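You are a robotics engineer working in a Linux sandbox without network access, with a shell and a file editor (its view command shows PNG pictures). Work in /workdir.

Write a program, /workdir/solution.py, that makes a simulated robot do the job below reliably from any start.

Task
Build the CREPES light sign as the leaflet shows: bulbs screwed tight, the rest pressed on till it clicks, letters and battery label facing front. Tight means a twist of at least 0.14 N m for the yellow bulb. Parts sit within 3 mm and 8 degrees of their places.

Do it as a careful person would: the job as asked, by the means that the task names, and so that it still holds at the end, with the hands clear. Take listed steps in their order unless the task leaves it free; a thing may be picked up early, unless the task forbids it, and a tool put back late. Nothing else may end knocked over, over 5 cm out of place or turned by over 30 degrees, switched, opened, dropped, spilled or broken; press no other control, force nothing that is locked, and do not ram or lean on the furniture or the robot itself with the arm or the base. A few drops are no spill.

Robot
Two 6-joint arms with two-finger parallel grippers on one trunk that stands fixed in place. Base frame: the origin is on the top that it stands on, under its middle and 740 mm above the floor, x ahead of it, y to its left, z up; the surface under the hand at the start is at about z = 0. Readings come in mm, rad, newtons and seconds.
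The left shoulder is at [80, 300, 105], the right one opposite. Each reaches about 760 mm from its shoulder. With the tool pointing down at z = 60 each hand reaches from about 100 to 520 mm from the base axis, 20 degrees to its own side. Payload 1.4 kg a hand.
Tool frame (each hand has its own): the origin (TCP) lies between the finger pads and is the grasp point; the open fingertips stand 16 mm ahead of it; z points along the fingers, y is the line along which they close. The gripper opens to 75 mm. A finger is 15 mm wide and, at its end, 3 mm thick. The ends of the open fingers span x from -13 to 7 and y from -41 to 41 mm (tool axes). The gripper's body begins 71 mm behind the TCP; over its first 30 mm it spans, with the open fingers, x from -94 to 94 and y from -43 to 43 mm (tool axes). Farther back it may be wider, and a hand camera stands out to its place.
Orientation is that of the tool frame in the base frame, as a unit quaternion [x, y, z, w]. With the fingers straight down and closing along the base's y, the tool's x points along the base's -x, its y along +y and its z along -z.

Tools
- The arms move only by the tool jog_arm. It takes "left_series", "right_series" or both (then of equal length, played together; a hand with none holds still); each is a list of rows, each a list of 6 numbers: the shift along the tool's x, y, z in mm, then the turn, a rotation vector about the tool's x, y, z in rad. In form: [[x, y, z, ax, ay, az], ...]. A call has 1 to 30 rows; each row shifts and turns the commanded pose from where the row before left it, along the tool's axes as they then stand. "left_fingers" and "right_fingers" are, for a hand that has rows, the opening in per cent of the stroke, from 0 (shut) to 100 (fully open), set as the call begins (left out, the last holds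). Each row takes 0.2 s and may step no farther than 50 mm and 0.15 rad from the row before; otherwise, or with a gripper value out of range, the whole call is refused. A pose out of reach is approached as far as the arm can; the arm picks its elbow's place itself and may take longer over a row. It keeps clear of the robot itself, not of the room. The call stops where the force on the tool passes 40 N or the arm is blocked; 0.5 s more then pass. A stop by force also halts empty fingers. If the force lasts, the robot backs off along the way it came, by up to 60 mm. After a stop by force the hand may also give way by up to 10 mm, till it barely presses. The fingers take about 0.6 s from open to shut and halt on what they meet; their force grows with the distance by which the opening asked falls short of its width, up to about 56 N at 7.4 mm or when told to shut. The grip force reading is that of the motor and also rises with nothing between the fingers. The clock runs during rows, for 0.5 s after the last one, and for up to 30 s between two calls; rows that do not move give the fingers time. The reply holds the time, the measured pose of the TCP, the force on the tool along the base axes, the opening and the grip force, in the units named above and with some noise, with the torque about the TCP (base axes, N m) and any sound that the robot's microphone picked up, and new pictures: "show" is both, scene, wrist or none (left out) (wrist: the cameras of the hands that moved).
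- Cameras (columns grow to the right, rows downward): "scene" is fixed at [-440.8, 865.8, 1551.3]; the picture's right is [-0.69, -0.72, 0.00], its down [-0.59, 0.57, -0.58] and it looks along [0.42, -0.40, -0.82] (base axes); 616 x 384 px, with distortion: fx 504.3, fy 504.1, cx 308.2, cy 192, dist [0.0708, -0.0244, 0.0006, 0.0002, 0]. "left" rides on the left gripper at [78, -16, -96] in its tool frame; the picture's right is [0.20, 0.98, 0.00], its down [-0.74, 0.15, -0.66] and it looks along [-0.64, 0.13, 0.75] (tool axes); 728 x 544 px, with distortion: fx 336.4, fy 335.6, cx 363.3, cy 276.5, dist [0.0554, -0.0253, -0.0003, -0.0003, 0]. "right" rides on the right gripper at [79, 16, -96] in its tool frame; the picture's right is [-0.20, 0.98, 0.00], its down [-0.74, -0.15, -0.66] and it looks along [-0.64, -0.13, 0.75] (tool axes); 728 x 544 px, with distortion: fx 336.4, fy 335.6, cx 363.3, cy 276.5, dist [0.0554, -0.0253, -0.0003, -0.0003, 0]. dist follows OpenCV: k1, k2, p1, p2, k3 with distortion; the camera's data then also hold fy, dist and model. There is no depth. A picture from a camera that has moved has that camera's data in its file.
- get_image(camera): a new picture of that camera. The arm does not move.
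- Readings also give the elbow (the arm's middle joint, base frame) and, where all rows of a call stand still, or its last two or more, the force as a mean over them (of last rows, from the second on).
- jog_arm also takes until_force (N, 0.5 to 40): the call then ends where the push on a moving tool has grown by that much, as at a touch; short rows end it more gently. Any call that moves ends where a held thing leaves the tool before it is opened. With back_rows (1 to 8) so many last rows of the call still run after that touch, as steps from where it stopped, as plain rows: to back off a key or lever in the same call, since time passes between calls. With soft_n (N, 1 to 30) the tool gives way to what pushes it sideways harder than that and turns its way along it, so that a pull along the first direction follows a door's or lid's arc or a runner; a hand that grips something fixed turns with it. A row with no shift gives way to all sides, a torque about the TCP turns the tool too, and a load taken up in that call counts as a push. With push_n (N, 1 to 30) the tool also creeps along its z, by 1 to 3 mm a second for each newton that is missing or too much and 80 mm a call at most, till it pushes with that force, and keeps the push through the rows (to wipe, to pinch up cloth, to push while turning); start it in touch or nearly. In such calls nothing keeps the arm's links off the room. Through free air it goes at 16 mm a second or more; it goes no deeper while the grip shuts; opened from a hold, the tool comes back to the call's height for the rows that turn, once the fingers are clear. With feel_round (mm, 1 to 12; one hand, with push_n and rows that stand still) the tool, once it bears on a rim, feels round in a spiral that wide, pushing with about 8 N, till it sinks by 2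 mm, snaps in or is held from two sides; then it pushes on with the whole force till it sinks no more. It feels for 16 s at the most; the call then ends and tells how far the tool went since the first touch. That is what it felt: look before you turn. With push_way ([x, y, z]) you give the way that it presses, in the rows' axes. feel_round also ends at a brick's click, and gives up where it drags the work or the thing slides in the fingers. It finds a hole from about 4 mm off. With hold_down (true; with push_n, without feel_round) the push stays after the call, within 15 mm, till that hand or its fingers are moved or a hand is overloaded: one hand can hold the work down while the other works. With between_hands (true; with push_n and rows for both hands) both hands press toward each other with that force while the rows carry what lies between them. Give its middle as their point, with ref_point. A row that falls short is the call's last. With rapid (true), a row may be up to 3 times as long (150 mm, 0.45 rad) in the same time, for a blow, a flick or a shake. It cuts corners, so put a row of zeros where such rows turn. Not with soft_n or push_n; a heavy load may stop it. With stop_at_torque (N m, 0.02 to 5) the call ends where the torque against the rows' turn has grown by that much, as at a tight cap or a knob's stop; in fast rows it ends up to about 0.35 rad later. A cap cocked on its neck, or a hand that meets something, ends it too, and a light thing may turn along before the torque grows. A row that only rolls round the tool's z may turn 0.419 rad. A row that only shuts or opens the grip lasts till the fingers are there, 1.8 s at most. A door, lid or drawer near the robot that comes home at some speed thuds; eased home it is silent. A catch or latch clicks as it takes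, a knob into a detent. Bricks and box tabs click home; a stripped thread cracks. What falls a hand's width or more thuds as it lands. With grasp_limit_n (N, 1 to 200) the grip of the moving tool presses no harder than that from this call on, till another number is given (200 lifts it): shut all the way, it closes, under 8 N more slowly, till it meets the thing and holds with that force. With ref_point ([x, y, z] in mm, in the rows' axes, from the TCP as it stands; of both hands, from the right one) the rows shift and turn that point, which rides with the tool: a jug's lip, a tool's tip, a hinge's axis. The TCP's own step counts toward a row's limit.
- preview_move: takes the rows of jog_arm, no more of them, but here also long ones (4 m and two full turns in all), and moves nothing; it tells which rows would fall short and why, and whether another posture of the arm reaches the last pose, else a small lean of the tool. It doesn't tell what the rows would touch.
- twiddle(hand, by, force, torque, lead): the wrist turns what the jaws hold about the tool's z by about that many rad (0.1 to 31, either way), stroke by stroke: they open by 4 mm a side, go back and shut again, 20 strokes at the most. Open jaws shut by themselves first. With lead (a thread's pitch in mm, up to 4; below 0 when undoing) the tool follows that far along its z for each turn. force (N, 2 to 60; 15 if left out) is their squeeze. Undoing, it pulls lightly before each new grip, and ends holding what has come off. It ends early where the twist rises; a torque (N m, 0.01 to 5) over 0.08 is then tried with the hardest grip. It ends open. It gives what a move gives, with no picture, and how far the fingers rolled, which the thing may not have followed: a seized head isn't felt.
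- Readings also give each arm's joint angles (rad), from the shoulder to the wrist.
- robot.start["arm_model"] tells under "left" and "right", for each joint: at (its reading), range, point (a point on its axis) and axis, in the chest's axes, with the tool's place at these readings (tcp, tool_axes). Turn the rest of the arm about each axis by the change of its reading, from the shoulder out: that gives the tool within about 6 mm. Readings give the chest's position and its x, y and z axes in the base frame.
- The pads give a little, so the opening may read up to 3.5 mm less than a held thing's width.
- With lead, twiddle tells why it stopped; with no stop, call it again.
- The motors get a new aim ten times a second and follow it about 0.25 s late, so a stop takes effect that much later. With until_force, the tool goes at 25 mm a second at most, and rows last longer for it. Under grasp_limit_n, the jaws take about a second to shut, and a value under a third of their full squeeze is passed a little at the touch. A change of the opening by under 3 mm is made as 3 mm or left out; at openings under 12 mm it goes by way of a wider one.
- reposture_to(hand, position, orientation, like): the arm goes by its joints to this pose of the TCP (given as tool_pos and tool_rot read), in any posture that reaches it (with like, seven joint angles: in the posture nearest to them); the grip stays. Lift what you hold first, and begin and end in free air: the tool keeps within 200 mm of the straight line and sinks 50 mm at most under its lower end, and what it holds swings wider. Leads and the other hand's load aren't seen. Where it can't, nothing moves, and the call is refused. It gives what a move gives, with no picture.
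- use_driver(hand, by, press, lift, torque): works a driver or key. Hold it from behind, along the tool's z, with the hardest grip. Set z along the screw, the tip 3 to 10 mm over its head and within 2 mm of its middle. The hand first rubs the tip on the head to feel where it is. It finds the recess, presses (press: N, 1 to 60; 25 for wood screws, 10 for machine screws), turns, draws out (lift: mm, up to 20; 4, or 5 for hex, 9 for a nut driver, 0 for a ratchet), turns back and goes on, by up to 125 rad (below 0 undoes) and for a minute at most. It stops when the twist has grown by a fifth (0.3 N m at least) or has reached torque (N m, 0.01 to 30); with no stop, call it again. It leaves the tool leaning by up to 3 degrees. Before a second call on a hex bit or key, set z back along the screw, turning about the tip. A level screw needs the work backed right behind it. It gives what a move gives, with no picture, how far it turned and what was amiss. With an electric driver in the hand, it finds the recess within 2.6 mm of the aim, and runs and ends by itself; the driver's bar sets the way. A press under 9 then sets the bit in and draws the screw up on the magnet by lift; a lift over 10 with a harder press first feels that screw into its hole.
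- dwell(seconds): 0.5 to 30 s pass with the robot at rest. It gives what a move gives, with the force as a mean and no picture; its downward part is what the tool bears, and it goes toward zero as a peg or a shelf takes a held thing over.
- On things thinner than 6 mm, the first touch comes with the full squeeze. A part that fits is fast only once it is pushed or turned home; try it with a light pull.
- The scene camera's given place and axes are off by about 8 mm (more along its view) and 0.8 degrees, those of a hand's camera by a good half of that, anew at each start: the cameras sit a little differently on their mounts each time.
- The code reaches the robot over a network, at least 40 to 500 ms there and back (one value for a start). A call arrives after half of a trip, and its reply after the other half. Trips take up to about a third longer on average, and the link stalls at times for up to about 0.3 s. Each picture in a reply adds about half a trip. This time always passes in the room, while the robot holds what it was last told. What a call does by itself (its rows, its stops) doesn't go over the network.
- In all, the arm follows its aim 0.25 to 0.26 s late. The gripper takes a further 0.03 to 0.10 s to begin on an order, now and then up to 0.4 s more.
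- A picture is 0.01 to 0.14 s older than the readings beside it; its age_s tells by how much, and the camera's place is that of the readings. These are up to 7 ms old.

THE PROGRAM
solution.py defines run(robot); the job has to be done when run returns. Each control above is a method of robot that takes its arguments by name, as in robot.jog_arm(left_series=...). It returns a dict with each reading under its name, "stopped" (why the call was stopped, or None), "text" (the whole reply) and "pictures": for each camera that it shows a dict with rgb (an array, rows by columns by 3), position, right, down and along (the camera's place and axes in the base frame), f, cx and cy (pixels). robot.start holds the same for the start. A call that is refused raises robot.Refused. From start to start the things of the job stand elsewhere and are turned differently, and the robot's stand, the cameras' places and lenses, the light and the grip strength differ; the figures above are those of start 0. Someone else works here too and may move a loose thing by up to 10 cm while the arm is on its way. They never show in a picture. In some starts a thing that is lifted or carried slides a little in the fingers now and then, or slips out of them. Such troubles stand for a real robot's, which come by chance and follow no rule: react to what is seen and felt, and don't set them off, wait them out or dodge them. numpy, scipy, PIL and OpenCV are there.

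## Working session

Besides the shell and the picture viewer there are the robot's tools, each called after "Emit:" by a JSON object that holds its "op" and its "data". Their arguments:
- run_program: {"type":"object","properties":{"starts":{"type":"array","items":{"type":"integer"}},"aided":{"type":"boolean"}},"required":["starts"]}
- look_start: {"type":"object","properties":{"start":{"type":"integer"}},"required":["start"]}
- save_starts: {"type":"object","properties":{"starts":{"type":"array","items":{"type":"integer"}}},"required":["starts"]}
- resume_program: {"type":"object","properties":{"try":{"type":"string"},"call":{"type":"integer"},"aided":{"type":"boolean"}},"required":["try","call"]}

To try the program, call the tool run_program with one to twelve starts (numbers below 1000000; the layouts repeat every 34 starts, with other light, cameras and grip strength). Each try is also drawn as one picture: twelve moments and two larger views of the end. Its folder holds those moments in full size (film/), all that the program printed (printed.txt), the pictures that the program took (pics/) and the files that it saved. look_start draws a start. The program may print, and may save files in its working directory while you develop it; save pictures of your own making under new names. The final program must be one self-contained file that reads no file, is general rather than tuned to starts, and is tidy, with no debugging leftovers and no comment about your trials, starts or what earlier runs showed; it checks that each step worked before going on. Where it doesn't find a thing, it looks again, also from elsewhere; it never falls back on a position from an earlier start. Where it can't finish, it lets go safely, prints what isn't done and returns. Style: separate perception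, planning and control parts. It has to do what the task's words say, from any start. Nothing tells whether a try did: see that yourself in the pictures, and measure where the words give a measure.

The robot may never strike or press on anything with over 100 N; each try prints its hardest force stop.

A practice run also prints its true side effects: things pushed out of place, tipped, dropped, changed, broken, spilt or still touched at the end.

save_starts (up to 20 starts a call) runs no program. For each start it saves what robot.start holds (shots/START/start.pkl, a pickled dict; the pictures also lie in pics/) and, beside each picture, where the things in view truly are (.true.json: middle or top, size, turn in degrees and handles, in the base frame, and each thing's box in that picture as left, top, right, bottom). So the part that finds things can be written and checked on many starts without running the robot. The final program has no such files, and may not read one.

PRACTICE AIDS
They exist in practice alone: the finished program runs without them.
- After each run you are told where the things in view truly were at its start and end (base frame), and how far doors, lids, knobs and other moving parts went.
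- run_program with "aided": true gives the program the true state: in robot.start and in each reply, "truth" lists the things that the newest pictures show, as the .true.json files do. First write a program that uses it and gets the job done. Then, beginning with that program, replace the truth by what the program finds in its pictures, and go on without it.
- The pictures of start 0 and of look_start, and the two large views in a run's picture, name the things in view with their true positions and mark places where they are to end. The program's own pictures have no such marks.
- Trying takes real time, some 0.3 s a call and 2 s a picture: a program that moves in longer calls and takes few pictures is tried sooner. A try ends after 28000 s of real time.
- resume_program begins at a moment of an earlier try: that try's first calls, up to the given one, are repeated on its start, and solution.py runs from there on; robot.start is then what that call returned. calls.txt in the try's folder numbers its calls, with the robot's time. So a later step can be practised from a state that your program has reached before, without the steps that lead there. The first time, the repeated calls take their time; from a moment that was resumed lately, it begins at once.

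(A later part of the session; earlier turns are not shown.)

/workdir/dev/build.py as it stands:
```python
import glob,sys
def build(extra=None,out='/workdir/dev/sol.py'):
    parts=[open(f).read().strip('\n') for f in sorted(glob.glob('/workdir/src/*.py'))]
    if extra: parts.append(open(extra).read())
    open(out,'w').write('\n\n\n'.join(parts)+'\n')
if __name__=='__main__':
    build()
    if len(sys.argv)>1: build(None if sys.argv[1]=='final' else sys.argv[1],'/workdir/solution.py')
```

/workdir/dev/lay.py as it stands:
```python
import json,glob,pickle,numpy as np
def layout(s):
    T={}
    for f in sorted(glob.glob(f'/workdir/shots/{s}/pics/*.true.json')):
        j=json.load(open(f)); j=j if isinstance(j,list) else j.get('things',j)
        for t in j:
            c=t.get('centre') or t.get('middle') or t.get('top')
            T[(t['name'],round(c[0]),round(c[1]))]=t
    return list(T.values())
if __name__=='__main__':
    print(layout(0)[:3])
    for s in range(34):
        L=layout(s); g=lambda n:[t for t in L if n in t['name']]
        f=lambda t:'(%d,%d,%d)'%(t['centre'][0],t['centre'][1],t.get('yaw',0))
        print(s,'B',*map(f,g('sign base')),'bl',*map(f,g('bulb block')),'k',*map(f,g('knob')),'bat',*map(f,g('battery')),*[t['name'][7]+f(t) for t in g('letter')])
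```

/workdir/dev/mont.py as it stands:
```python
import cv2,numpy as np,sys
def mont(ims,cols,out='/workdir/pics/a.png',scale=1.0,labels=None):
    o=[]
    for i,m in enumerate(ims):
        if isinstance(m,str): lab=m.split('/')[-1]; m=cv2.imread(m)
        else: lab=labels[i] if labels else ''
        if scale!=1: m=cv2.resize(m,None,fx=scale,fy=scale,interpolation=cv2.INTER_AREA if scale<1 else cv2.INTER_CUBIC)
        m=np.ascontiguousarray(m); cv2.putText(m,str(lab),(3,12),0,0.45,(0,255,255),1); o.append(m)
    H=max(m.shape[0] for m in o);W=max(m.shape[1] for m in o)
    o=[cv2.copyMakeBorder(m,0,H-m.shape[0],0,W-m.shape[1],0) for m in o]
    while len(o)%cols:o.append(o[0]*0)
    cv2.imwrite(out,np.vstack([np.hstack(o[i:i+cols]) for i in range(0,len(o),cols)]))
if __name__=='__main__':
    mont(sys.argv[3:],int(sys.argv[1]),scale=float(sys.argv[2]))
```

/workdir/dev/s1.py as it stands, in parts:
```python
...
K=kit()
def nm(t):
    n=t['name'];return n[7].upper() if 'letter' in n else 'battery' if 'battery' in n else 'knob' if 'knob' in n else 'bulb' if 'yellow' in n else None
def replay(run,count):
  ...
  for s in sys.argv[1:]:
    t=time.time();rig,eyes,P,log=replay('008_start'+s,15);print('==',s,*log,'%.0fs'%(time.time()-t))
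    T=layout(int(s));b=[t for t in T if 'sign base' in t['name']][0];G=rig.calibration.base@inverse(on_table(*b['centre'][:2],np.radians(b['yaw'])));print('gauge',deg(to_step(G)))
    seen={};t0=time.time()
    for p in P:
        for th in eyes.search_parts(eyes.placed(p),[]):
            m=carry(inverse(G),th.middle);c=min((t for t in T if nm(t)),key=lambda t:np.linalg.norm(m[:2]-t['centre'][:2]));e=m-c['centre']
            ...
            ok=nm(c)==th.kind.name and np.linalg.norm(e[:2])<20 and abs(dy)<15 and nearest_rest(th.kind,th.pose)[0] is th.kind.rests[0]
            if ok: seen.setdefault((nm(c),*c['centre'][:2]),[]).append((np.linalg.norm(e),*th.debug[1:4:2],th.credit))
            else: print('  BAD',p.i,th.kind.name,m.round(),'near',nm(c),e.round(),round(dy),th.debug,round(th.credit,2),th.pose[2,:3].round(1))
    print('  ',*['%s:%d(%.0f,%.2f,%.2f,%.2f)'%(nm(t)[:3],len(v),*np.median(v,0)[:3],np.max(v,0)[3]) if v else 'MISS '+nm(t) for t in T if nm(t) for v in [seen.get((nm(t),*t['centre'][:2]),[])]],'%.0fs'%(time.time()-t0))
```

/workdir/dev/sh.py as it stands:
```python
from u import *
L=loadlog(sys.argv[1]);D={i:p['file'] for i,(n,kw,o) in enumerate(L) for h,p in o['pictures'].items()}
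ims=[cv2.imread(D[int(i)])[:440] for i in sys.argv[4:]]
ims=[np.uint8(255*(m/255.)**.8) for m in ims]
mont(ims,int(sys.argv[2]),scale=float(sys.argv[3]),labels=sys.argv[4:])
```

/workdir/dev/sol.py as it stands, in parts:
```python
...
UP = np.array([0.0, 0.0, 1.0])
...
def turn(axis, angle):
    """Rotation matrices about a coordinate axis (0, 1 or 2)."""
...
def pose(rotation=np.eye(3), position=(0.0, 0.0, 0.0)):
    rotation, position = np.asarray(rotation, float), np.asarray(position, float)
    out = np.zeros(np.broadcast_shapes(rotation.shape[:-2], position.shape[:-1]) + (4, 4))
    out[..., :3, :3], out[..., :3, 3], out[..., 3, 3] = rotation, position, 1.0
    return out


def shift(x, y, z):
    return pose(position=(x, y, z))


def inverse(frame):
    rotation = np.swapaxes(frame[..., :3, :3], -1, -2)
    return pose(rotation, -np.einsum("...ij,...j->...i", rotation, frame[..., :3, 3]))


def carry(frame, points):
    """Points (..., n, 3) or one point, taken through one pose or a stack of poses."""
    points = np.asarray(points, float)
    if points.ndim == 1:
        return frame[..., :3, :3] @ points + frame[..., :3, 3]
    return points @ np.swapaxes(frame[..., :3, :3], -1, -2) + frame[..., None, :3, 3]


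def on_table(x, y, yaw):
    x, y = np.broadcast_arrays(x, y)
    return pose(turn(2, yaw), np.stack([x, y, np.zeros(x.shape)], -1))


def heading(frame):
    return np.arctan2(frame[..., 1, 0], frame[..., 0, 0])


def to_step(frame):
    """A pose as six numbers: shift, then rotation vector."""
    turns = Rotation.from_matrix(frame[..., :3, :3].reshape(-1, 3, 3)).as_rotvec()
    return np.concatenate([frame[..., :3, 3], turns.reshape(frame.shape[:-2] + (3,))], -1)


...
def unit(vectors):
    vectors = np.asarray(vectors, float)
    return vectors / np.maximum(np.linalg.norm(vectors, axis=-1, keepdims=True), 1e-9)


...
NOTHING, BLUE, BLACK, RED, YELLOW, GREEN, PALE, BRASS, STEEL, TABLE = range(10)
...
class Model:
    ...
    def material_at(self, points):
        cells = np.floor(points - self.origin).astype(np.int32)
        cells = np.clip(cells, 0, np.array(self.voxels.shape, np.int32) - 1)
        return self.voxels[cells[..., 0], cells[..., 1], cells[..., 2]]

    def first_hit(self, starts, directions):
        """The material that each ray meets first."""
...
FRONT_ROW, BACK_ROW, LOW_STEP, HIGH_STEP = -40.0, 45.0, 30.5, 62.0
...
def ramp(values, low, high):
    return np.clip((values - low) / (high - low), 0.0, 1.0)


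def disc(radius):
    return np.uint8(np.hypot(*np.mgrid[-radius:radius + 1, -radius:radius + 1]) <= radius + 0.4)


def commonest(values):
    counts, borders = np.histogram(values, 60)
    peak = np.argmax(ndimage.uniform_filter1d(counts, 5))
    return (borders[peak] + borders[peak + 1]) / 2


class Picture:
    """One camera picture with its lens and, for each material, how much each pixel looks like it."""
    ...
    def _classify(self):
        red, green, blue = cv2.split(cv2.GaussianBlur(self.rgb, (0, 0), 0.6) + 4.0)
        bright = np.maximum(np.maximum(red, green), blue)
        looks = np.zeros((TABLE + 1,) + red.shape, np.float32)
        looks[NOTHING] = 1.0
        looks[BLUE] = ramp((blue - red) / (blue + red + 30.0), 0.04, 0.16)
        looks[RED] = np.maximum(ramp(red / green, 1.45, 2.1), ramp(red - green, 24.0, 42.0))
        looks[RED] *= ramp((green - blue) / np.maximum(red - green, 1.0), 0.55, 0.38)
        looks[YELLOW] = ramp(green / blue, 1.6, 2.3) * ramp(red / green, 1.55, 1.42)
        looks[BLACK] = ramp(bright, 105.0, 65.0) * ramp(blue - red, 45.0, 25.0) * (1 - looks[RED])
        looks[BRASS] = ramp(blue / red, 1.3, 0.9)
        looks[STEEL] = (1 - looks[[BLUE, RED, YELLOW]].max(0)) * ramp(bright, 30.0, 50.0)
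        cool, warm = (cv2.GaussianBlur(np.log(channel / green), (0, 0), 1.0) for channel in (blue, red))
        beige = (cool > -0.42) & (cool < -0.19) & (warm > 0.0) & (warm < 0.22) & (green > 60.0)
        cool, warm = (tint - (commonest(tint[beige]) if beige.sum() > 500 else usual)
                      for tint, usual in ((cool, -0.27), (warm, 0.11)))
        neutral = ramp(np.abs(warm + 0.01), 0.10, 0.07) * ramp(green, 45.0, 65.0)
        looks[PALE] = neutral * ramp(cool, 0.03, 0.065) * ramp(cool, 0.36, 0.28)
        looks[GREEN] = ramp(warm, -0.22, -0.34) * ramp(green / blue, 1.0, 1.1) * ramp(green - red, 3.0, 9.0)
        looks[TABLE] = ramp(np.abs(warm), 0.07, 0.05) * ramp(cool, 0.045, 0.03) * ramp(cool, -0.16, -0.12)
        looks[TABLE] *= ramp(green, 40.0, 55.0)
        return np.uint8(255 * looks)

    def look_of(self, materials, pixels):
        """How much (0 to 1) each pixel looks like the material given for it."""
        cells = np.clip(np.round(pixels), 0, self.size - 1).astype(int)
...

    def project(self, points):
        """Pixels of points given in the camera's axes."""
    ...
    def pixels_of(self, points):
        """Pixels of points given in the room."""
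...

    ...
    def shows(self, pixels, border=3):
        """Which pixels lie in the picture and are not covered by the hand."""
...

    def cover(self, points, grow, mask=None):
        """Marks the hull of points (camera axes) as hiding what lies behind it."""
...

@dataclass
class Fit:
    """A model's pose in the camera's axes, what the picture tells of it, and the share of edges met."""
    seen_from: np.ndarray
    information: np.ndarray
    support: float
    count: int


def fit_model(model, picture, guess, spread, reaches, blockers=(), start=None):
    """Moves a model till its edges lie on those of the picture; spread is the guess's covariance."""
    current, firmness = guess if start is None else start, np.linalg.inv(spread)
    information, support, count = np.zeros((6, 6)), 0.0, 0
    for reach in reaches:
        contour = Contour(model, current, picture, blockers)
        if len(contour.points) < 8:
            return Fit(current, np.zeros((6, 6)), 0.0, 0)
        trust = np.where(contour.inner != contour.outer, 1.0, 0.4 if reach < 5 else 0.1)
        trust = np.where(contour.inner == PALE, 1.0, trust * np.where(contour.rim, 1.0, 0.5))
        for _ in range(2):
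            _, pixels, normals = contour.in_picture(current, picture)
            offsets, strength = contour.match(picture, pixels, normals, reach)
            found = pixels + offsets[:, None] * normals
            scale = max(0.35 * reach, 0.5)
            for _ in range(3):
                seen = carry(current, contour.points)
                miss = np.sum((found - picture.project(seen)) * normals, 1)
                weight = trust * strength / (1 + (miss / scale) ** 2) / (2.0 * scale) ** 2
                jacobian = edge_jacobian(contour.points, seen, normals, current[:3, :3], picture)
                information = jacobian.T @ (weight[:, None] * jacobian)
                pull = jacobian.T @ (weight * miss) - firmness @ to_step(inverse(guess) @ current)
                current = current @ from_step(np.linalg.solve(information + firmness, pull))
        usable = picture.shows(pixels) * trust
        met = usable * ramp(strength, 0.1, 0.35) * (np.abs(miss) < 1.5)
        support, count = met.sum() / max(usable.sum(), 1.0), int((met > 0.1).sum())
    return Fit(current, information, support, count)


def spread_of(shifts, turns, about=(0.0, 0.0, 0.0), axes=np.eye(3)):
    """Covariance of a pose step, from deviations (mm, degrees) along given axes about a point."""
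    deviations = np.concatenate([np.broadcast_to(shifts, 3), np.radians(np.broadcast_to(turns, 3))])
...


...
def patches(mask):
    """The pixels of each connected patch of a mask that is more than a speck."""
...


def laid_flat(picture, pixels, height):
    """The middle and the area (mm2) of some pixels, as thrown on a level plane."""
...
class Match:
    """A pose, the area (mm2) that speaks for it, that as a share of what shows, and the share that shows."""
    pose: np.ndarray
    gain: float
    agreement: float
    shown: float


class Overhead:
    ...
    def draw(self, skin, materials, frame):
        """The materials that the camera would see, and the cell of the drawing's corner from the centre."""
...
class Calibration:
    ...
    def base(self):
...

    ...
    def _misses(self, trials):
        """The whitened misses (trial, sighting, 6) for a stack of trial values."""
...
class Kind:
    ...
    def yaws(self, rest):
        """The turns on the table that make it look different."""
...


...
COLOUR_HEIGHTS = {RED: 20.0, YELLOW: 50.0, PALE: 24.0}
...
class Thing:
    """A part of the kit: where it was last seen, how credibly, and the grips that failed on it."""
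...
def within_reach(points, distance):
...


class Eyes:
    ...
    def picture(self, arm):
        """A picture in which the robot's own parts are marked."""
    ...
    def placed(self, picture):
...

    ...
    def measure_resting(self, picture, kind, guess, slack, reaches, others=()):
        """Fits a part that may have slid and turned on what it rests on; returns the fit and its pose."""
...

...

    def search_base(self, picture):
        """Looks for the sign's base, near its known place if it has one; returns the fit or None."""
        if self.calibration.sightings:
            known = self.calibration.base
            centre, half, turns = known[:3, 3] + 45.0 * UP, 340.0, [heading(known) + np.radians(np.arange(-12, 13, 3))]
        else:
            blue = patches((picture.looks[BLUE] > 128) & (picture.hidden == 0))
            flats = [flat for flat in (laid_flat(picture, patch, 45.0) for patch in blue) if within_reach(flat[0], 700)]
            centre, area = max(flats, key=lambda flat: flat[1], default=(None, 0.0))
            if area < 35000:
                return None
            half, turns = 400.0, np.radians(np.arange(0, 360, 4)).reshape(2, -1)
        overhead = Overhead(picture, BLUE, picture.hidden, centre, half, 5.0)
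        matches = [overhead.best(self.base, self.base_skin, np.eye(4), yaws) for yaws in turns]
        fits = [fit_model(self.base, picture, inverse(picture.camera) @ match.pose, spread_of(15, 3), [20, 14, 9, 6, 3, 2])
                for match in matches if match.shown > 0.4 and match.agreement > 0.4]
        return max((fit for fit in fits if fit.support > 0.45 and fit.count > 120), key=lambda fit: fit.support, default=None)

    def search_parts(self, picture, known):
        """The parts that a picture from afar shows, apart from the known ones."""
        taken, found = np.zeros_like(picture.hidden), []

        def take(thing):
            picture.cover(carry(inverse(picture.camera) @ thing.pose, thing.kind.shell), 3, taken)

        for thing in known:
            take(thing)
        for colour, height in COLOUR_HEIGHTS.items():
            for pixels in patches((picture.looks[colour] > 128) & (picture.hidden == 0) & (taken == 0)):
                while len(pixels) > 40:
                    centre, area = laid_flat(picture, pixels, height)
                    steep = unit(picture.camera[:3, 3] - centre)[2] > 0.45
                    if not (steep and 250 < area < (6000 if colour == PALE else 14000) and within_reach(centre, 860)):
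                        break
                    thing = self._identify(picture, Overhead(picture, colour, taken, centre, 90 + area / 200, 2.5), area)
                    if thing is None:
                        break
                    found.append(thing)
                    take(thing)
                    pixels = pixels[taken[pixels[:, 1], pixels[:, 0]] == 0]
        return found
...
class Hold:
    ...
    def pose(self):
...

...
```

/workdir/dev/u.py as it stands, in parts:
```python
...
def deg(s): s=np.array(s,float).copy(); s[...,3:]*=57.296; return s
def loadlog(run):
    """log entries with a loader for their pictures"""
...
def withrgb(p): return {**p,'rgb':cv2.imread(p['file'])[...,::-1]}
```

```bash
cd /workdir/dev && cat > q.py <<'E'
from s1 import *
rig,eyes,P,log=replay('008_start10',15);C=rig.calibration
print(np.degrees(C.values[:6]),np.degrees(C.values[18:24]),np.sum(C._misses(C.values[None])[0]**2,1))
ims=[]
for p in P:
    if p.i in(16,15,5,19,2,4): eyes.placed(p);ims.append(draw(p,[(eyes.base,inverse(p.camera)@C.base)],crop=(0,0,728,440)))
mont(ims,3,scale=.7)
E
python3 q.py
```

```text
[-0.54 -4.8   4.9   5.2   1.84 -4.71] [-5.88  0.04  0.36  4.09 -0.69 -3.09] [   0.68 5400.64 3497.3     0.85    0.24    1.11]
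```

View /workdir/pics/a.png

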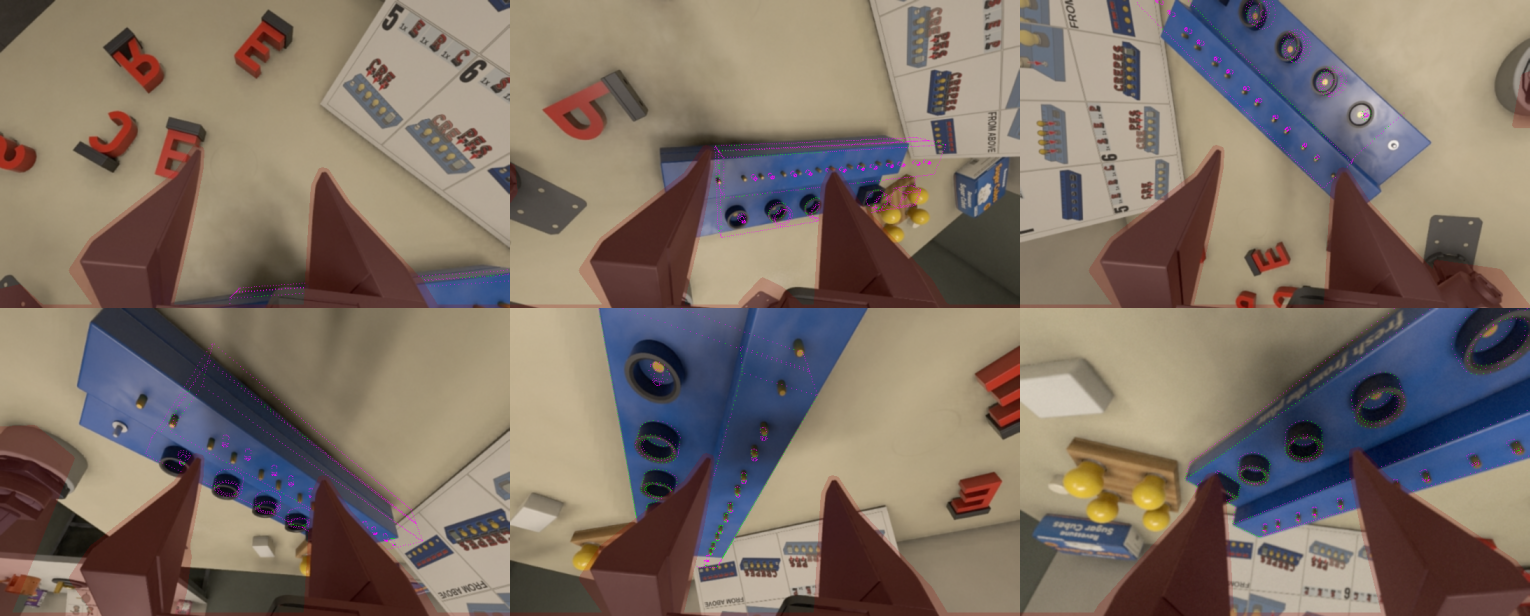

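```bash
cd /workdir/dev && python3 sh.py 007_start29 3 0.6 73 79 80 81 87 93; cp ../pics/a.png ../pics/b.png; cat > q.py <<'E'
from u import *
ims=[]
for run,i in(('008_start10',3),('008_start10',9),('008_start2',12),('008_start2',10),('008_start3',11),('008_start22',8)):
    L=loadlog(run);p=Picture(withrgb(list(L[i][2]['pictures'].values())[0]))
    im=np.uint8(255*(p.rgb[...,::-1]/255)**.8);m=p.looks[TABLE]>128;im[m]=im[m]*[.5,1,.5];m=p.looks[PALE]>128;im[m]=im[m]*[1,.6,1];ims.append(im[:440])
mont(ims,3,scale=.6)
cv2.imwrite('../pics/a.png',np.vstack([cv2.imread('../pics/b.png'),cv2.imread('../pics/a.png')]))
E
python3 q.py
```

```text
(no output)
```

View /workdir/pics/a.png

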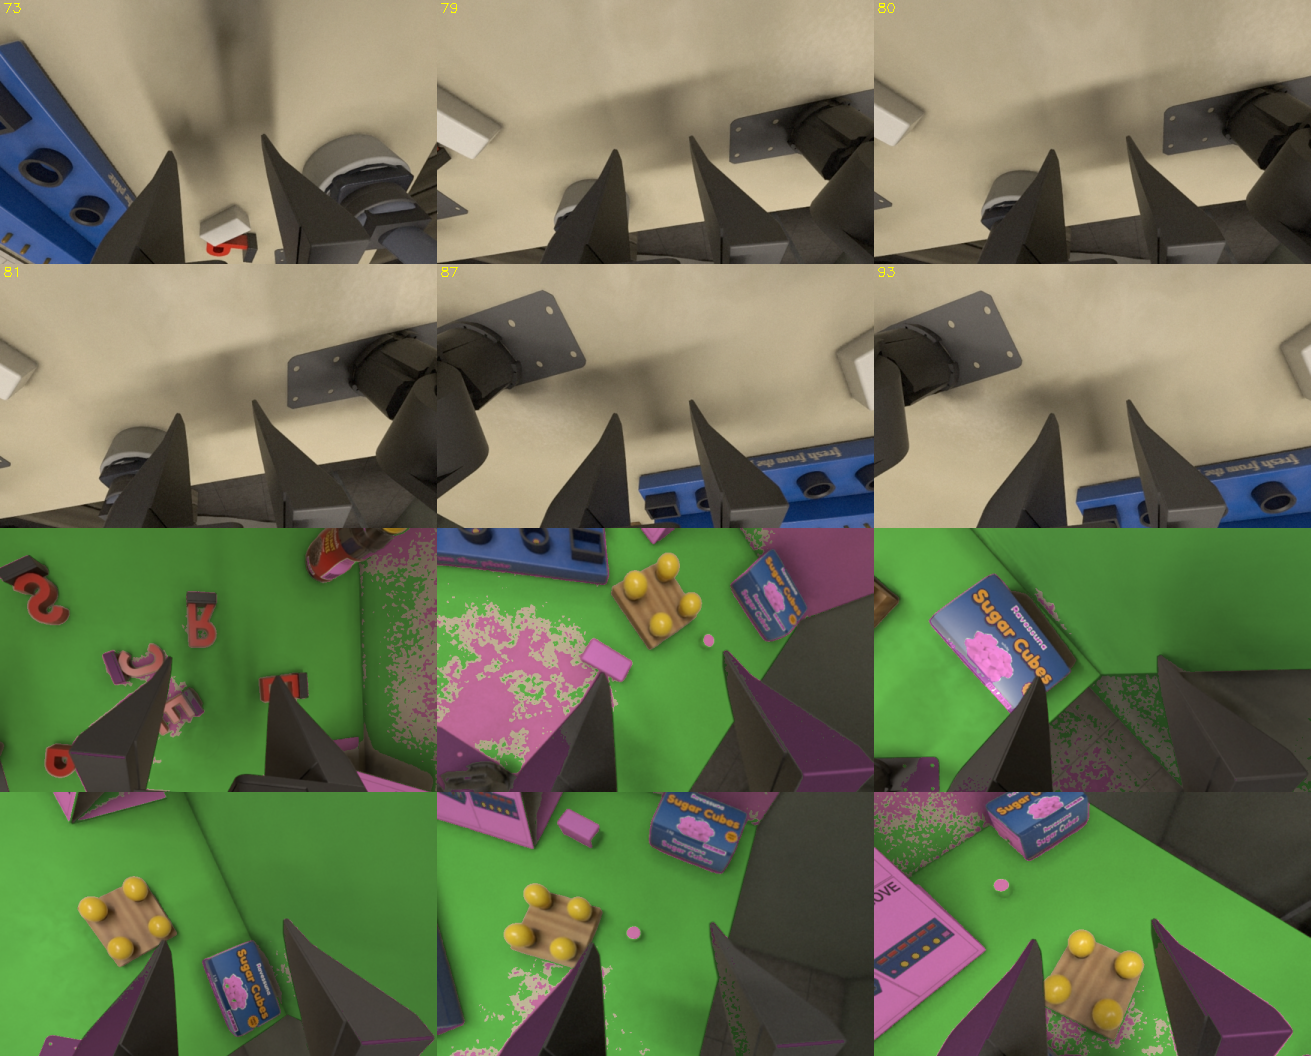

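```bash
cd /workdir && cat > /tmp/ed.py <<'E'
import os; os.chdir('/workdir')
def sub(f,a,b):
    f=[x for x in os.listdir('src') if x.startswith(f)][0] if not f.startswith('dev') else '../'+f
    f='src/'+f;s=open(f).read(); assert s.count(a)>=1,(f,a); open(f,'w').write(s.replace(a,b,1))
def between(f,a,b,new):
    f='src/'+[x for x in os.listdir('src') if x.startswith(f)][0];s=open(f).read();i=s.index(a);j=s.index(b,i) if b else len(s);open(f,'w').write(s[:i]+new+s[j:])
E
cp /tmp/ed.py dev/ed.py; python3 - <<'E'
import sys; sys.path.insert(0,'/workdir/dev')
from ed import *
between('40','        cool, warm = (cv2.Gauss','        return np.uint8(255 * looks)','''        cool, warm = (cv2.GaussianBlur(np.log(channel / green), (0, 0), 1.0) for channel in (blue, red))
        beige = (cool > -0.42) & (cool < -0.19) & (warm > 0.0) & (warm < 0.22) & (green > 60.0)
        usual = [commonest(tint[beige]) for tint in (cool, warm)] if beige.sum() > 500 else [-0.27, 0.11]
        cool, warm, light = cool - usual[0], warm - usual[1], green / (np.median(green[beige]) if beige.any() else 140.0)
        plain = np.float32((np.abs(cool) < 0.09) & (np.abs(warm) < 0.07) & (light > 0.5))
        sheen = np.maximum(cv2.blur(cool * plain, (71, 71)) / (cv2.blur(plain, (71, 71)) + 0.02), 0.0)
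        looks[PALE] = ramp(np.abs(warm + 0.01), 0.10, 0.07) * ramp(light, 0.35, 0.5)
        looks[PALE] *= ramp(cool - sheen, 0.025, 0.06) * ramp(cool, 0.36, 0.28)
        looks[GREEN] = ramp(warm, -0.22, -0.34) * ramp(green / blue, 1.0, 1.1) * ramp(green - red, 3.0, 9.0)
        looks[TABLE] = ramp(np.abs(warm), 0.07, 0.05) * ramp(cool, 0.05, 0.035) * ramp(cool, -0.16, -0.12)
        looks[TABLE] *= ramp(light, 0.48, 0.58)
''')
between('42','@dataclass\nclass Match',None,'''@dataclass
class Match:
    """A pose and the area (mm2) that speaks for it; that as a share of the thing; how much of its place shows."""
    pose: np.ndarray
    gain: float
    agreement: float = 0.0
    shown: float = 0.0


class Overhead:
    """A part of a picture laid flat on a level plane, where drawings of things are slid over it."""

    def __init__(self, picture, colour, taken, centre, half, cell):
        self.eye, self.colour, self.centre, self.cell = picture.camera[:3, 3], colour, centre, cell
        span = cell * np.arange(-int(half / cell), int(half / cell) + 1)
        pixels = picture.pixels_of(centre + np.stack(np.meshgrid(span, span, [0.0], indexing="ij"), -1)[:, :, 0])
        cells = np.clip(pixels, 0, picture.size - 1).astype(int)
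        shown = picture.shows(pixels) & (taken[cells[..., 1], cells[..., 0]] == 0)
        self.layers = np.float32(np.stack([shown * picture.look_of(colour, pixels),
                                           shown * picture.look_of(BLACK, pixels), shown], -1))

    def draw(self, skin, materials, frame):
        """The materials that the camera would see, and the cell of the drawing's corner from the centre."""
        points = carry(frame, skin) - self.eye
        flat = self.eye[:2] + points[:, :2] * (self.centre[2] - self.eye[2]) / points[:, 2:] - self.centre[:2]
        cells = np.round(flat / self.cell).astype(int)
        corner = cells.min(0) - 3
        drawing = np.zeros(np.minimum(cells.max(0) - corner + 4, len(self.layers)), np.uint8)
        order = np.argsort(-np.sum(points ** 2, 1))
        drawing[tuple(np.minimum(cells - corner, np.array(drawing.shape) - 1)[order].T)] = materials[order]
        return drawing, corner

    def match(self, skin, materials, frame):
        """The best shift of a thing that is posed over the origin."""
        frame = shift(*self.centre[:2], 0) @ frame
        drawing, corner = self.draw(skin, materials, frame)
        own, dark, body = np.float32(drawing == self.colour), np.float32(drawing == BLACK), np.uint8(drawing > 0)
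        ring = cv2.dilate(body, disc(3)) - cv2.dilate(body, disc(1))
        gains = cv2.matchTemplate(self.layers, np.dstack([2 * own - dark - ring, 2 * dark, -own - dark]), cv2.TM_CCORR)
        row, col = np.unravel_index(gains.argmax(), gains.shape)
        shown = self.layers[row:row + len(own), col:col + own.shape[1], 2]
        place = cv2.fillConvexPoly(ring, cv2.convexHull(cv2.findNonZero(body)), 1) > 0
        moved = (np.array([row, col]) - len(self.layers) // 2 - corner) * self.cell
        return Match(shift(*moved, 0) @ frame, gains[row, col] * self.cell ** 2,
                     gains[row, col] / max(np.sum(shown * (own + dark)), 1.0), shown[place].mean())

    def best(self, model, skin, rest, yaws):
        """The best match of a model in one rest; only the upper faces of pale things show their colour."""
        materials = model.material_at(skin)
        if self.colour == PALE:
            heights = carry(rest, skin)[:, 2]
            materials = np.where(heights > heights.max() - (9.0 if heights.std() > 7 > np.ptp(heights) / 4.5 else 3.0), PALE, STEEL)
        return max((self.match(skin, materials, on_table(0, 0, yaw) @ rest) for yaw in yaws), key=lambda match: match.gain)
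''')
sub('42','(9.0 if heights.std() > 7 > np.ptp(heights) / 4.5 else 3.0)','4.0')
sub('42','    agreement: float = 0.0\n    shown: float = 0.0','    agreement: float\n    shown: float')
between('75','    def search_base',None,'''    def search_base(self, picture):
        """Looks for the sign's base, near its known place if it has one; returns the fit or None."""
        if self.calibration.sightings:
            known = self.calibration.base
            centre, half, turns = known[:3, 3] + 45.0 * UP, 350.0, [heading(known) + np.radians(np.arange(-12, 13, 3))]
        else:
            blue = patches((picture.looks[BLUE] > 128) & (picture.hidden == 0))
            flats = [flat for flat in (laid_flat(picture, patch, 45.0) for patch in blue) if within_reach(flat[0], 700)]
            centre, area = max(flats, key=lambda flat: flat[1], default=(None, 0.0))
            if area < 35000:
                return None
            half, turns = 400.0, np.radians(np.arange(0, 360, 4)).reshape(2, -1)
        overhead = Overhead(picture, BLUE, picture.hidden, centre, half, 5.0)
        matches = [overhead.best(self.base, self.base_skin, np.eye(4), yaws) for yaws in turns]
        fits = [fit_model(self.base, picture, inverse(picture.camera) @ match.pose, spread_of(15, 3), [20, 14, 9, 6, 3, 2])
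                for match in matches if match.shown > 0.4 and match.agreement > 0.4]
        fits = [fit for fit in fits if fit.support > 0.5 and fit.count > 150 and self._ends_agree(picture, fit)]
        return max(fits, key=lambda fit: fit.support, default=None)

    @staticmethod
    def _ends_agree(picture, fit):
        """Whether the blue ends where the fitted base does; its sockets alone would also fit one place along."""
        votes = []
        for end in (-1, 1):
            inside, outside = (picture.project(carry(fit.seen_from, [(end * x, y, z) for y in (25, 40, 55, 68) for x in xs]))
                               for xs, z in (((185, 200), HIGH_STEP), ((260, 275), HIGH_STEP)))
            for pixels, blue in ((inside, True), (outside, False)):
                shown = picture.shows(pixels)
                votes.append(None if shown.sum() < 3 else (picture.look_of(BLUE, pixels)[shown].mean() > 0.4) == blue)
        return False not in votes and (all(votes[:2]) or all(votes[2:]))

    def search_parts(self, picture, known, rests):
        """Parts, other than the known ones, in a picture from afar; rests lists (kind, rest, how likely)."""
        taken, found = np.zeros_like(picture.hidden), []

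        def take(thing):
            picture.cover(carry(inverse(picture.camera) @ thing.pose, thing.kind.shell), 3, taken)

        for thing in known:
            take(thing)
        for colour in {kind.colour for kind, _, _ in rests}:
            for pixels in patches((picture.looks[colour] > 128) & (picture.hidden == 0) & (taken == 0)):
                while len(pixels) > 40:
                    centre, area = laid_flat(picture, pixels, COLOUR_HEIGHTS[colour])
                    steep = unit(picture.camera[:3, 3] - centre)[2] > 0.45
                    if not (steep and area < (7000 if colour == PALE else 14000) and within_reach(centre, 860)):
                        break
                    overhead = Overhead(picture, colour, taken, centre, 95 + area / 200, 2.5)
                    thing = self._identify(picture, overhead, [rest for rest in rests if rest[0].colour == colour
                                                               and area > rest[0].least_area])
                    if thing is None:
                        break
                    found.append(thing)
                    take(thing)
                    pixels = pixels[taken[pixels[:, 1], pixels[:, 0]] == 0]
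        return found

    def _identify(self, picture, overhead, rests):
        """The part that explains a patch best, or None."""
        options = [(overhead.best(kind.model, kind.skin, rest, kind.yaws(rest)), kind, odds) for kind, rest, odds in rests]
        options.sort(key=lambda option: -option[0].gain * option[2])
        best, best_score = None, 0.0
        for match, kind, odds in options[:3]:
            if match.shown < 0.6 or match.agreement < 0.35 or match.gain < 0.85 * options[0][0].gain * options[0][2]:
                continue
            fit, frame = self.measure_resting(picture, kind, match.pose, 4.0, [6, 4, 3, 2])
            score = match.gain * odds * np.sqrt(fit.support)
            if fit.support > 0.45 and score > best_score and self._stands_alone(picture, kind, frame):
                nearness = 300.0 / max(np.linalg.norm(frame[:3, 3] - overhead.eye), 300.0)
                best, best_score = Thing(kind, frame, fit.support * odds * match.shown ** 6 * nearness), score
        return best

    @staticmethod
    def _stands_alone(picture, kind, frame):
        """Whether a pale part has the table round it, unlike a pale patch on something else."""
        if kind.colour != PALE:
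            return True
        points, near, far = carry(inverse(picture.camera) @ frame, kind.shell), *np.zeros((2,) + picture.hidden.shape, np.uint8)
        picture.cover(points, 5, near)
        picture.cover(points, 14, far)
        ring = (far > near) & (picture.hidden == 0)
        return ring.any() and np.mean((picture.looks[STEEL] > 128)[ring] & (picture.looks[PALE] < 128)[ring]
                                      & (picture.looks[BLACK] < 128)[ring]) > 0.7

    def likeliest_letter(self, picture, kind, frame):
        """Which letter a close picture shows at a pose, given what it was taken for."""
        middle = carry(frame, kind.model.middle)
        overhead = Overhead(picture, RED, picture.hidden, middle, 110.0, 2.5)
        rest = shift(*-middle[:2], 0) @ frame
        gains = {other.name: overhead.best(other.model, other.skin, rest, [0.0]).gain + 120.0 * (other is kind)
                 for other in self.kinds.values() if other.colour == RED}
        return self.kinds[max(gains, key=gains.get)]

    def read_label(self, picture, frame):
        """The battery's pose with its label in front and the label's band on top; None if no band shows."""
        band = np.mgrid[-13:14:3, -14:-13, 42:70:2].reshape(3, -1).T
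        best, most = None, 0.12
        for rotation in (np.eye(3), turn(0, np.pi), turn(1, np.pi), turn(2, np.pi)):
            middle = self.kinds["battery"].model.middle
            option = frame @ shift(*middle) @ pose(rotation) @ shift(*-middle)
            pixels = picture.pixels_of(carry(option, band))
            facing = unit(picture.camera[:3, 3] - carry(option, band.mean(0))) @ -option[:3, 1]
            share = np.mean(picture.look_of(GREEN, pixels) * picture.shows(pixels))
            if facing > 0.2 and share > most:
                best, most = option, share
        return best
''')
E
cd dev; python3 - <<'E'
s=open('s1.py').read()
s=s.replace("eyes.search_parts(eyes.placed(p),[])","eyes.search_parts(eyes.placed(p),[],[(k,k.rests[0],1.) for k in K.values()])")
s=s.replace("(np.linalg.norm(e),*th.debug[1:4:2],th.credit)","(np.linalg.norm(e),th.credit)")
s=s.replace("print('  BAD',p.i,th.kind.name,m.round(),'near',nm(c),e.round(),round(dy),th.debug,round(th.credit,2),th.pose[2,:3].round(1))","bad.append('%d:%s/%s/%.0f/%.2f'%(p.i,th.kind.name[:3],nm(c)[:3],np.linalg.norm(e[:2]),th.credit))")
s=s.replace("seen={};","seen={};bad=[];").replace("'%s:%d(%.0f,%.2f,%.2f,%.2f)'%(nm(t)[:3],len(v),*np.median(v,0)[:3],np.max(v,0)[3])","'%s:%d(%.0f,%.2f)'%(nm(t)[:3],len(v),np.median(v,0)[0],np.max(v,0)[1])")
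s=s.replace("print('==',s,*log,'%.0fs'%(time.time()-t))","").replace("print('gauge',deg(to_step(G)))","print('==',s,sum(':' in l for l in log),'gauge',deg(to_step(G))[[0,1,5]].round(1),'chi',np.sum(rig.calibration._misses(rig.calibration.values[None])[0]**2,1).max().round())")
s+="    print('   BAD',*bad)\n"
open('s1.py','w').write(s)
E
(python3 s1.py 10 13 0 1 2 > /tmp/a.txt 2>&1 & python3 s1.py 3 5 19 22 28 > /tmp/b.txt 2>&1; wait); cat /tmp/a.txt /tmp/b.txt | cut -c1-300
```

```text
== 10 3 gauge [-18.    0.6   0.5] chi 2.0
   bul:5(4,0.67) bul:6(6,0.58) bul:4(6,0.62) bul:4(7,0.59) kno:3(8,0.59) bat:4(6,0.78) C:3(4,0.53) R:2(3,0.67) E:2(4,0.55) P:1(2,0.78) E:3(4,0.47) S:1(5,0.33) 10s
   BAD 5:kno/E/377/0.28 11:kno/E/243/0.02 11:kno/E/354/0.25 11:kno/E/327/0.11 11:kno/bul/439/0.27
== 13 9 gauge [ 2.2  1.6 -2.1] chi 7.0
   bul:7(4,0.77) bul:7(5,0.61) bul:5(5,0.52) bul:4(7,0.57) kno:2(7,0.54) bat:5(4,0.76) C:2(4,0.57) R:3(2,0.74) E:2(6,0.48) P:1(4,0.51) E:1(3,0.05) S:5(2,0.73) 10s
   BAD
== 0 5 gauge [3.  4.9 0.6] chi 16.0
   bul:5(9,0.44) bul:5(10,0.37) bul:6(6,0.57) bul:5(9,0.50) MISS knob bat:1(13,0.09) C:1(18,0.45) R:1(19,0.49) MISS E MISS P E:1(15,0.65) S:2(20,0.65) 11s
   BAD 2:C/C/45/0.38 2:R/R/28/0.48 2:bul/bul/63/0.10 3:P/P/40/0.28 3:R/R/21/0.64 3:C/C/26/0.38 3:kno/C/92/0.02 9:kno/bat/22/0.06 16:bat/kno/232/0.03
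== 1 7 gauge [7.6 6.4 0.1] chi 3.0
   bul:6(4,0.58) bul:6(4,0.45) bul:4(6,0.51) bul:5(7,0.48) kno:2(6,0.48) bat:2(7,0.53) MISS C R:2(2,0.76) E:3(9,0.65) P:4(2,0.61) MISS E S:4(2,0.66) 11s
   BAD 13:kno/bat/18/0.05
== 2 4 gauge [4.  0.7 0.5] chi 56.0
   bul:3(5,0.60) bul:3(6,0.92) bul:1(6,0.69) bul:3(6,0.35) MISS knob bat:2(10,0.60) C:4(3,0.80) R:3(5,0.17) E:1(6,0.51) P:1(3,0.71) E:1(7,0.51) S:1(6,0.58) 9s
   BAD 15:P/C/2/0.68 17:S/C/1/0.31
== 3 8 gauge [10.   5.6 -1.2] chi 7.0
   bul:6(3,0.61) bul:5(3,0.51) bul:4(4,0.54) bul:5(4,0.48) kno:1(13,0.52) bat:1(2,0.45) C:3(7,0.39) R:3(6,0.81) E:3(7,0.53) P:2(5,0.58) E:1(3,0.71) S:3(6,0.59) 10s
   BAD 7:bat/bat/20/0.40 12:bat/bul/392/0.05
== 5 10 gauge [-2.4 -5.4  0.8] chi 414.0
   bul:5(2,0.65) bul:5(3,0.51) bul:4(3,0.61) bul:4(3,0.58) MISS knob bat:2(3,0.74) C:2(5,0.52) R:2(5,0.69) E:5(4,0.72) P:1(7,0.60) E:5(2,0.85) S:4(3,0.51) 13s
   BAD 5:P/R/3/0.49 5:kno/E/366/0.28 5:kno/bul/362/0.11 5:kno/E/338/0.07 5:kno/P/301/0.26 8:bat/E/202/0.01
== 19 7 gauge [ 5.1 -0.2  1.7] chi 14.0
   bul:5(3,0.62) bul:4(7,0.57) bul:4(5,0.89) bul:2(7,0.74) MISS knob bat:5(4,0.52) C:2(10,0.21) R:3(4,0.60) E:2(10,0.72) MISS P E:1(13,0.28) S:2(11,0.58) 11s
   BAD 6:P/R/3/0.04 8:bat/kno/52/0.05 9:bat/bat/22/0.14
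== 22 10 gauge [ 9.  -0.2 -0.4] chi 6.0
   bul:5(2,0.93) bul:8(2,0.65) bul:3(2,0.75) bul:6(2,0.79) MISS knob bat:6(2,0.82) C:3(5,0.65) MISS R E:2(7,0.74) P:3(1,0.63) E:2(3,0.46) S:5(1,0.42) 14s
   BAD 2:P/R/1/0.05
== 28 11 gauge [6. 0. 1.] chi 16.0
   bul:4(3,0.60) bul:5(2,0.58) bul:4(2,0.66) bul:3(1,0.54) MISS knob bat:2(3,0.74) MISS C R:3(3,0.67) E:2(3,0.70) P:4(3,0.49) E:2(4,0.06) S:3(4,0.56) 11s
   BAD 8:bat/R/126/0.04
```

```bash
cd /workdir && python3 - <<'E'
import sys; sys.path.insert(0,'/workdir/dev')
from ed import *
between('75','    @staticmethod\n    def _ends_agree','    def search_parts','''    def _ends_agree(self, picture, fit):
        """Whether the blue ends where the fitted base does; its sockets alone would also fit one place along."""
        eye, votes = inverse(fit.seen_from)[:3, 3], []
        for end, (xs, zs, blue) in product((-1, 1), (((185, 200), [HIGH_STEP], True), ((235, 255), [0, HIGH_STEP], False))):
            points = np.array(list(product(np.multiply(end, xs), (22, 35, 55, 68), zs)), float)
            pixels = picture.project(carry(fit.seen_from, points))
            on_base = self.base.first_hit(np.tile(eye, (len(points), 1)), unit(points - eye)) != NOTHING
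            shown = picture.shows(pixels) & (on_base == blue)
            votes.append(None if shown.sum() < 3 else (picture.look_of(BLUE, pixels)[shown].mean() > 0.5) == blue)
        return False not in votes and (all(votes[:2]) or all(votes[2:]))

''')
E
cd dev; cat > q.py <<'E'
from s1 import *
ims=[]
for s,name,ids in(('5','knob',(8,11)),('19','knob',(6,8)),('22','knob',(8,)),('28','knob',(8,19)),('0','knob',(10,)),('2','C',(15,17)),('5','R',(5,)),('2','knob',(4,))):
    rig,eyes,P,log=replay('008_start'+s,15);T=layout(int(s));b=[t for t in T if 'sign base' in t['name']][0];G=rig.calibration.base@inverse(on_table(*b['centre'][:2],np.radians(b['yaw'])))
    print(s,*log,np.sum(rig.calibration._misses(rig.calibration.values[None])[0]**2,1).round())
    t=[t for t in T if nm(t)==name][0];c=carry(G,t['centre'])
    for p in P:
        if p.i in ids:
            eyes.placed(p);u=p.pixels_of(c[None])[0];k=K[name]
            m=Overhead(p,k.colour,p.hidden,c*[1,1,0]+[0,0,22],100,2.5).best(k.model,k.skin,k.rests[0],k.yaws(k.rests[0]));f,fr=eyes.measure_resting(p,k,m.pose,4.,[6,4,3,2])
            print('  ',p.i,round(m.gain),round(m.agreement,2),round(m.shown,2),round(f.support,2),eyes._stands_alone(p,k,fr))
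            a=cv2.getRectSubPix(draw(p,[]),(130,130),tuple(map(float,u)));l=cv2.getRectSubPix(np.dstack([p.looks[TABLE],p.looks[BLACK],p.looks[k.colour]]),(130,130),tuple(map(float,u)));ims.append(np.vstack([a,l]))
mont(ims,12,scale=1.)
E
python3 q.py
```

```text
5 18r:0.81/1029 15l:0.78/988 19r:0.88/816 14l:0.87/873 17r:0.77/952 13l:0.51/569 11r:0.71/906 5l:0.70/772 4l:0.73/825 2- 8r:0.70/659 7- 10- 9- 3- [ 10.   3. 414.   1.   4.   2.   2.   1.   1.   4.]
   8 174 0.26 0.97 0.69 True
   11 63 0.09 1.0 0.81 True
19 19r:0.75/961 16l:0.74/821 15- 18r:0.66/844 14l:0.58/553 6- 9- 12r:0.73/775 2l:0.59/693 4l:0.60/722 11- 10- 8- 3- 5- [ 1.  2.  1.  1.  2.  3. 14.]
   6 355 0.48 1.0 0.41 False
   8 433 0.57 0.92 0.32 False
22 19r:0.81/1098 16l:0.82/1060 15l:0.89/926 5l:0.90/876 14l:0.73/839 18r:0.80/1014 4l:0.87/1025 11r:0.68/559 9r:0.79/544 2l:0.70/353 12- 3- 8- 10- 6- [2. 2. 4. 1. 5. 3. 2. 2. 2. 6.]
   8 223 0.3 1.0 0.76 True
28 18r:0.72/1013 15l:0.80/940 14l:0.86/837 19r:0.86/842 17r:0.80/1021 13l:0.77/930 2l:0.72/664 4l:0.85/731 5l:0.69/995 8- 3l:0.63/363 7- 11r:0.55/816 10- 9- [ 5.  9. 10. 14.  5.  6. 16.  8.  8.  5.  3.]
   8 206 0.46 0.68 0.57 True
   19 406 0.57 0.89 0.26 False
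0 16- 19r:0.76/987 15- 18r:0.69/883 4l:0.63/799 14l:0.72/570 5- 12r:0.71/637 10- 2- 3- 11- 8- 6- 9- [ 3. 16.  0.  1.  3.]
   10 40 0.06 1.0 0.81 True
2 17l:0.79/786 2l:0.69/766 20- 16l:0.59/705 15l:0.79/665 19r:0.71/1021 3l:0.59/506 4- 5- 6- 8- 12- 11- 10- 13- [ 3.  1. 71.  1.  2.  0.]
   15 3418 0.75 1.0 0.84 True
   17 3097 0.72 0.84 0.66 True
5 18r:0.81/1029 15l:0.78/988 19r:0.88/816 14l:0.87/873 17r:0.77/952 13l:0.51/569 11r:0.71/906 5l:0.70/772 4l:0.73/825 2- 8r:0.70/659 7- 10- 9- 3- [ 10.   3. 414.   1.   4.   2.   2.   1.   1.   4.]
   5 4764 0.9 1.0 0.94 True
2 17l:0.79/786 2l:0.69/766 20- 16l:0.59/705 15l:0.79/665 19r:0.71/1021 3l:0.59/506 4- 5- 6- 8- 12- 11- 10- 13- [ 3.  1. 71.  1.  2.  0.]
   4 8 0.09 0.19 0.53 True
```

View /workdir/pics/a.png

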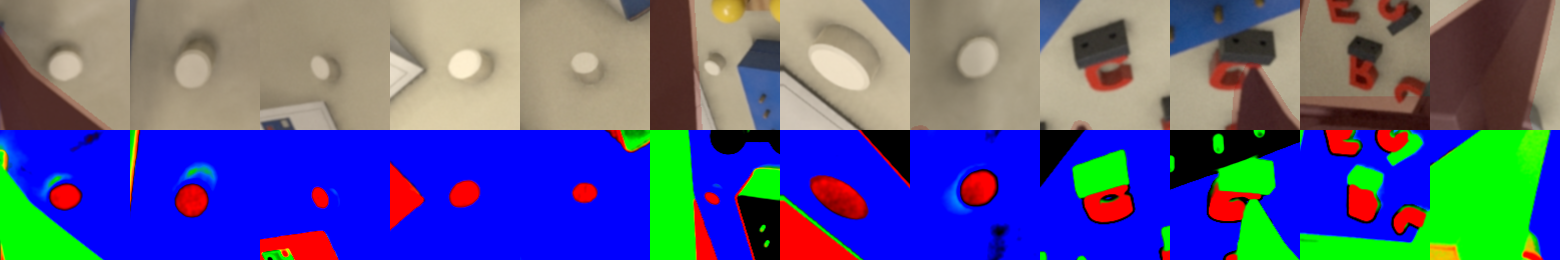

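```bash
cd /workdir && python3 - <<'E'
import sys; sys.path.insert(0,'/workdir/dev')
from ed import *
sub('40','''        looks[YELLOW] =''','''        redness = np.maximum(np.log(red / green) - 0.11, 0.01)
        looks[RED] *= ramp(redness / cv2.dilate(redness, disc(3)), 0.28, 0.48)
        looks[YELLOW] =''')
sub('42','''            heights = carry(rest, skin)[:, 2]
            materials = np.where(heights > heights.max() - 4.0, PALE, STEEL)
''','''            points = carry(rest, skin)
            inner = model.material_at(carry(inverse(rest), points + 2.5 * unit(points * [1, 1, 0]))) != NOTHING
            materials = np.where(inner & (points[:, 2] > points[:, 2].max() - 2.5), PALE, STEEL)
''')
sub('75','''                nearness = 300.0 / max(np.linalg.norm(frame[:3, 3] - overhead.eye), 300.0)
                best, best_score = Thing(kind, frame, fit.support * odds * match.shown ** 6 * nearness), score''','''                sight = overhead.eye - frame[:3, 3]
                clarity = match.shown ** 6 * unit(sight)[2] ** 2 * 300.0 / max(np.linalg.norm(sight), 300.0)
                best, best_score = Thing(kind, frame, fit.support * odds * clarity), score''')
sub('75','fit.support > 0.5 and fit.count','fit.support > 0.55 and fit.count')
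E
cd dev; cat > q.py <<'E'
from s1 import *
ims=[]
for s,name,ids in(('5','knob',(8,11)),('19','knob',(6,8)),('22','knob',(8,)),('28','knob',(8,19)),('0','knob',(10,)),('2','C',(15,))):
    rig,eyes,P,log=replay('008_start'+s,15);T=layout(int(s));b=[t for t in T if 'sign base' in t['name']][0];G=rig.calibration.base@inverse(on_table(*b['centre'][:2],np.radians(b['yaw'])))
    t=[t for t in T if nm(t)==name][0];c=carry(G,t['centre'])
    for p in P:
        eyes.placed(p)
        if s in('0','19') and p.i in(16,15,5,6):
            f=fit_model(eyes.base,p,inverse(p.camera)@rig.calibration.base,spread_of(15,3),[20,14,9,6,3,2]);m=Overhead(p,BLUE,p.hidden,rig.calibration.base[:3,3]+45*UP,350,5.).best(eyes.base,eyes.base_skin,np.eye(4),heading(rig.calibration.base)+np.radians(np.arange(-12,13,3)))
            print('base',s,p.i,round(f.support,2),eyes._ends_agree(p,f),round(m.agreement,2),round(m.shown,2))
        if p.i in ids:
            u=p.pixels_of(c[None])[0];k=K[name]
            for k in [K[name]]+([K['P']] if name=='C' else []):
                m=Overhead(p,k.colour,p.hidden,c*[1,1,0]+[0,0,22],100,2.5).best(k.model,k.skin,k.rests[0],k.yaws(k.rests[0]));f,fr=eyes.measure_resting(p,k,m.pose,4.,[6,4,3,2])
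                print('  ',p.i,round(m.gain),round(m.agreement,2),round(m.shown,2),round(f.support,2),eyes._stands_alone(p,k,fr))
                ims.append(cv2.getRectSubPix(draw(p,[(k.model,f.seen_from)],3),(280,280),tuple(map(float,u*3))))
mont(ims,5,scale=1.)
E
python3 q.py
```

```text
   8 347 0.93 0.97 0.69 True
   11 269 0.78 1.0 0.82 True
base 19 5 0.0 False 0.0 0.0
base 19 6 0.67 False 0.46 0.62
   6 364 0.99 1.0 0.76 True
   8 362 0.98 1.0 0.78 True
base 19 15 0.85 False 0.7 0.69
base 19 16 0.74 True 0.72 0.75
   8 351 0.95 1.0 0.76 True
   8 328 0.9 1.0 0.94 True
   19 195 0.53 0.99 0.89 True
base 0 5 0.65 False 0.48 0.72
base 0 6 0.0 False 0.0 0.0
   10 269 0.72 1.0 0.81 True
base 0 15 0.85 False 0.54 0.71
base 0 16 0.77 False 0.77 0.82
   15 3406 0.75 1.0 0.85 True
   15 3414 0.66 1.0 0.83 True
```

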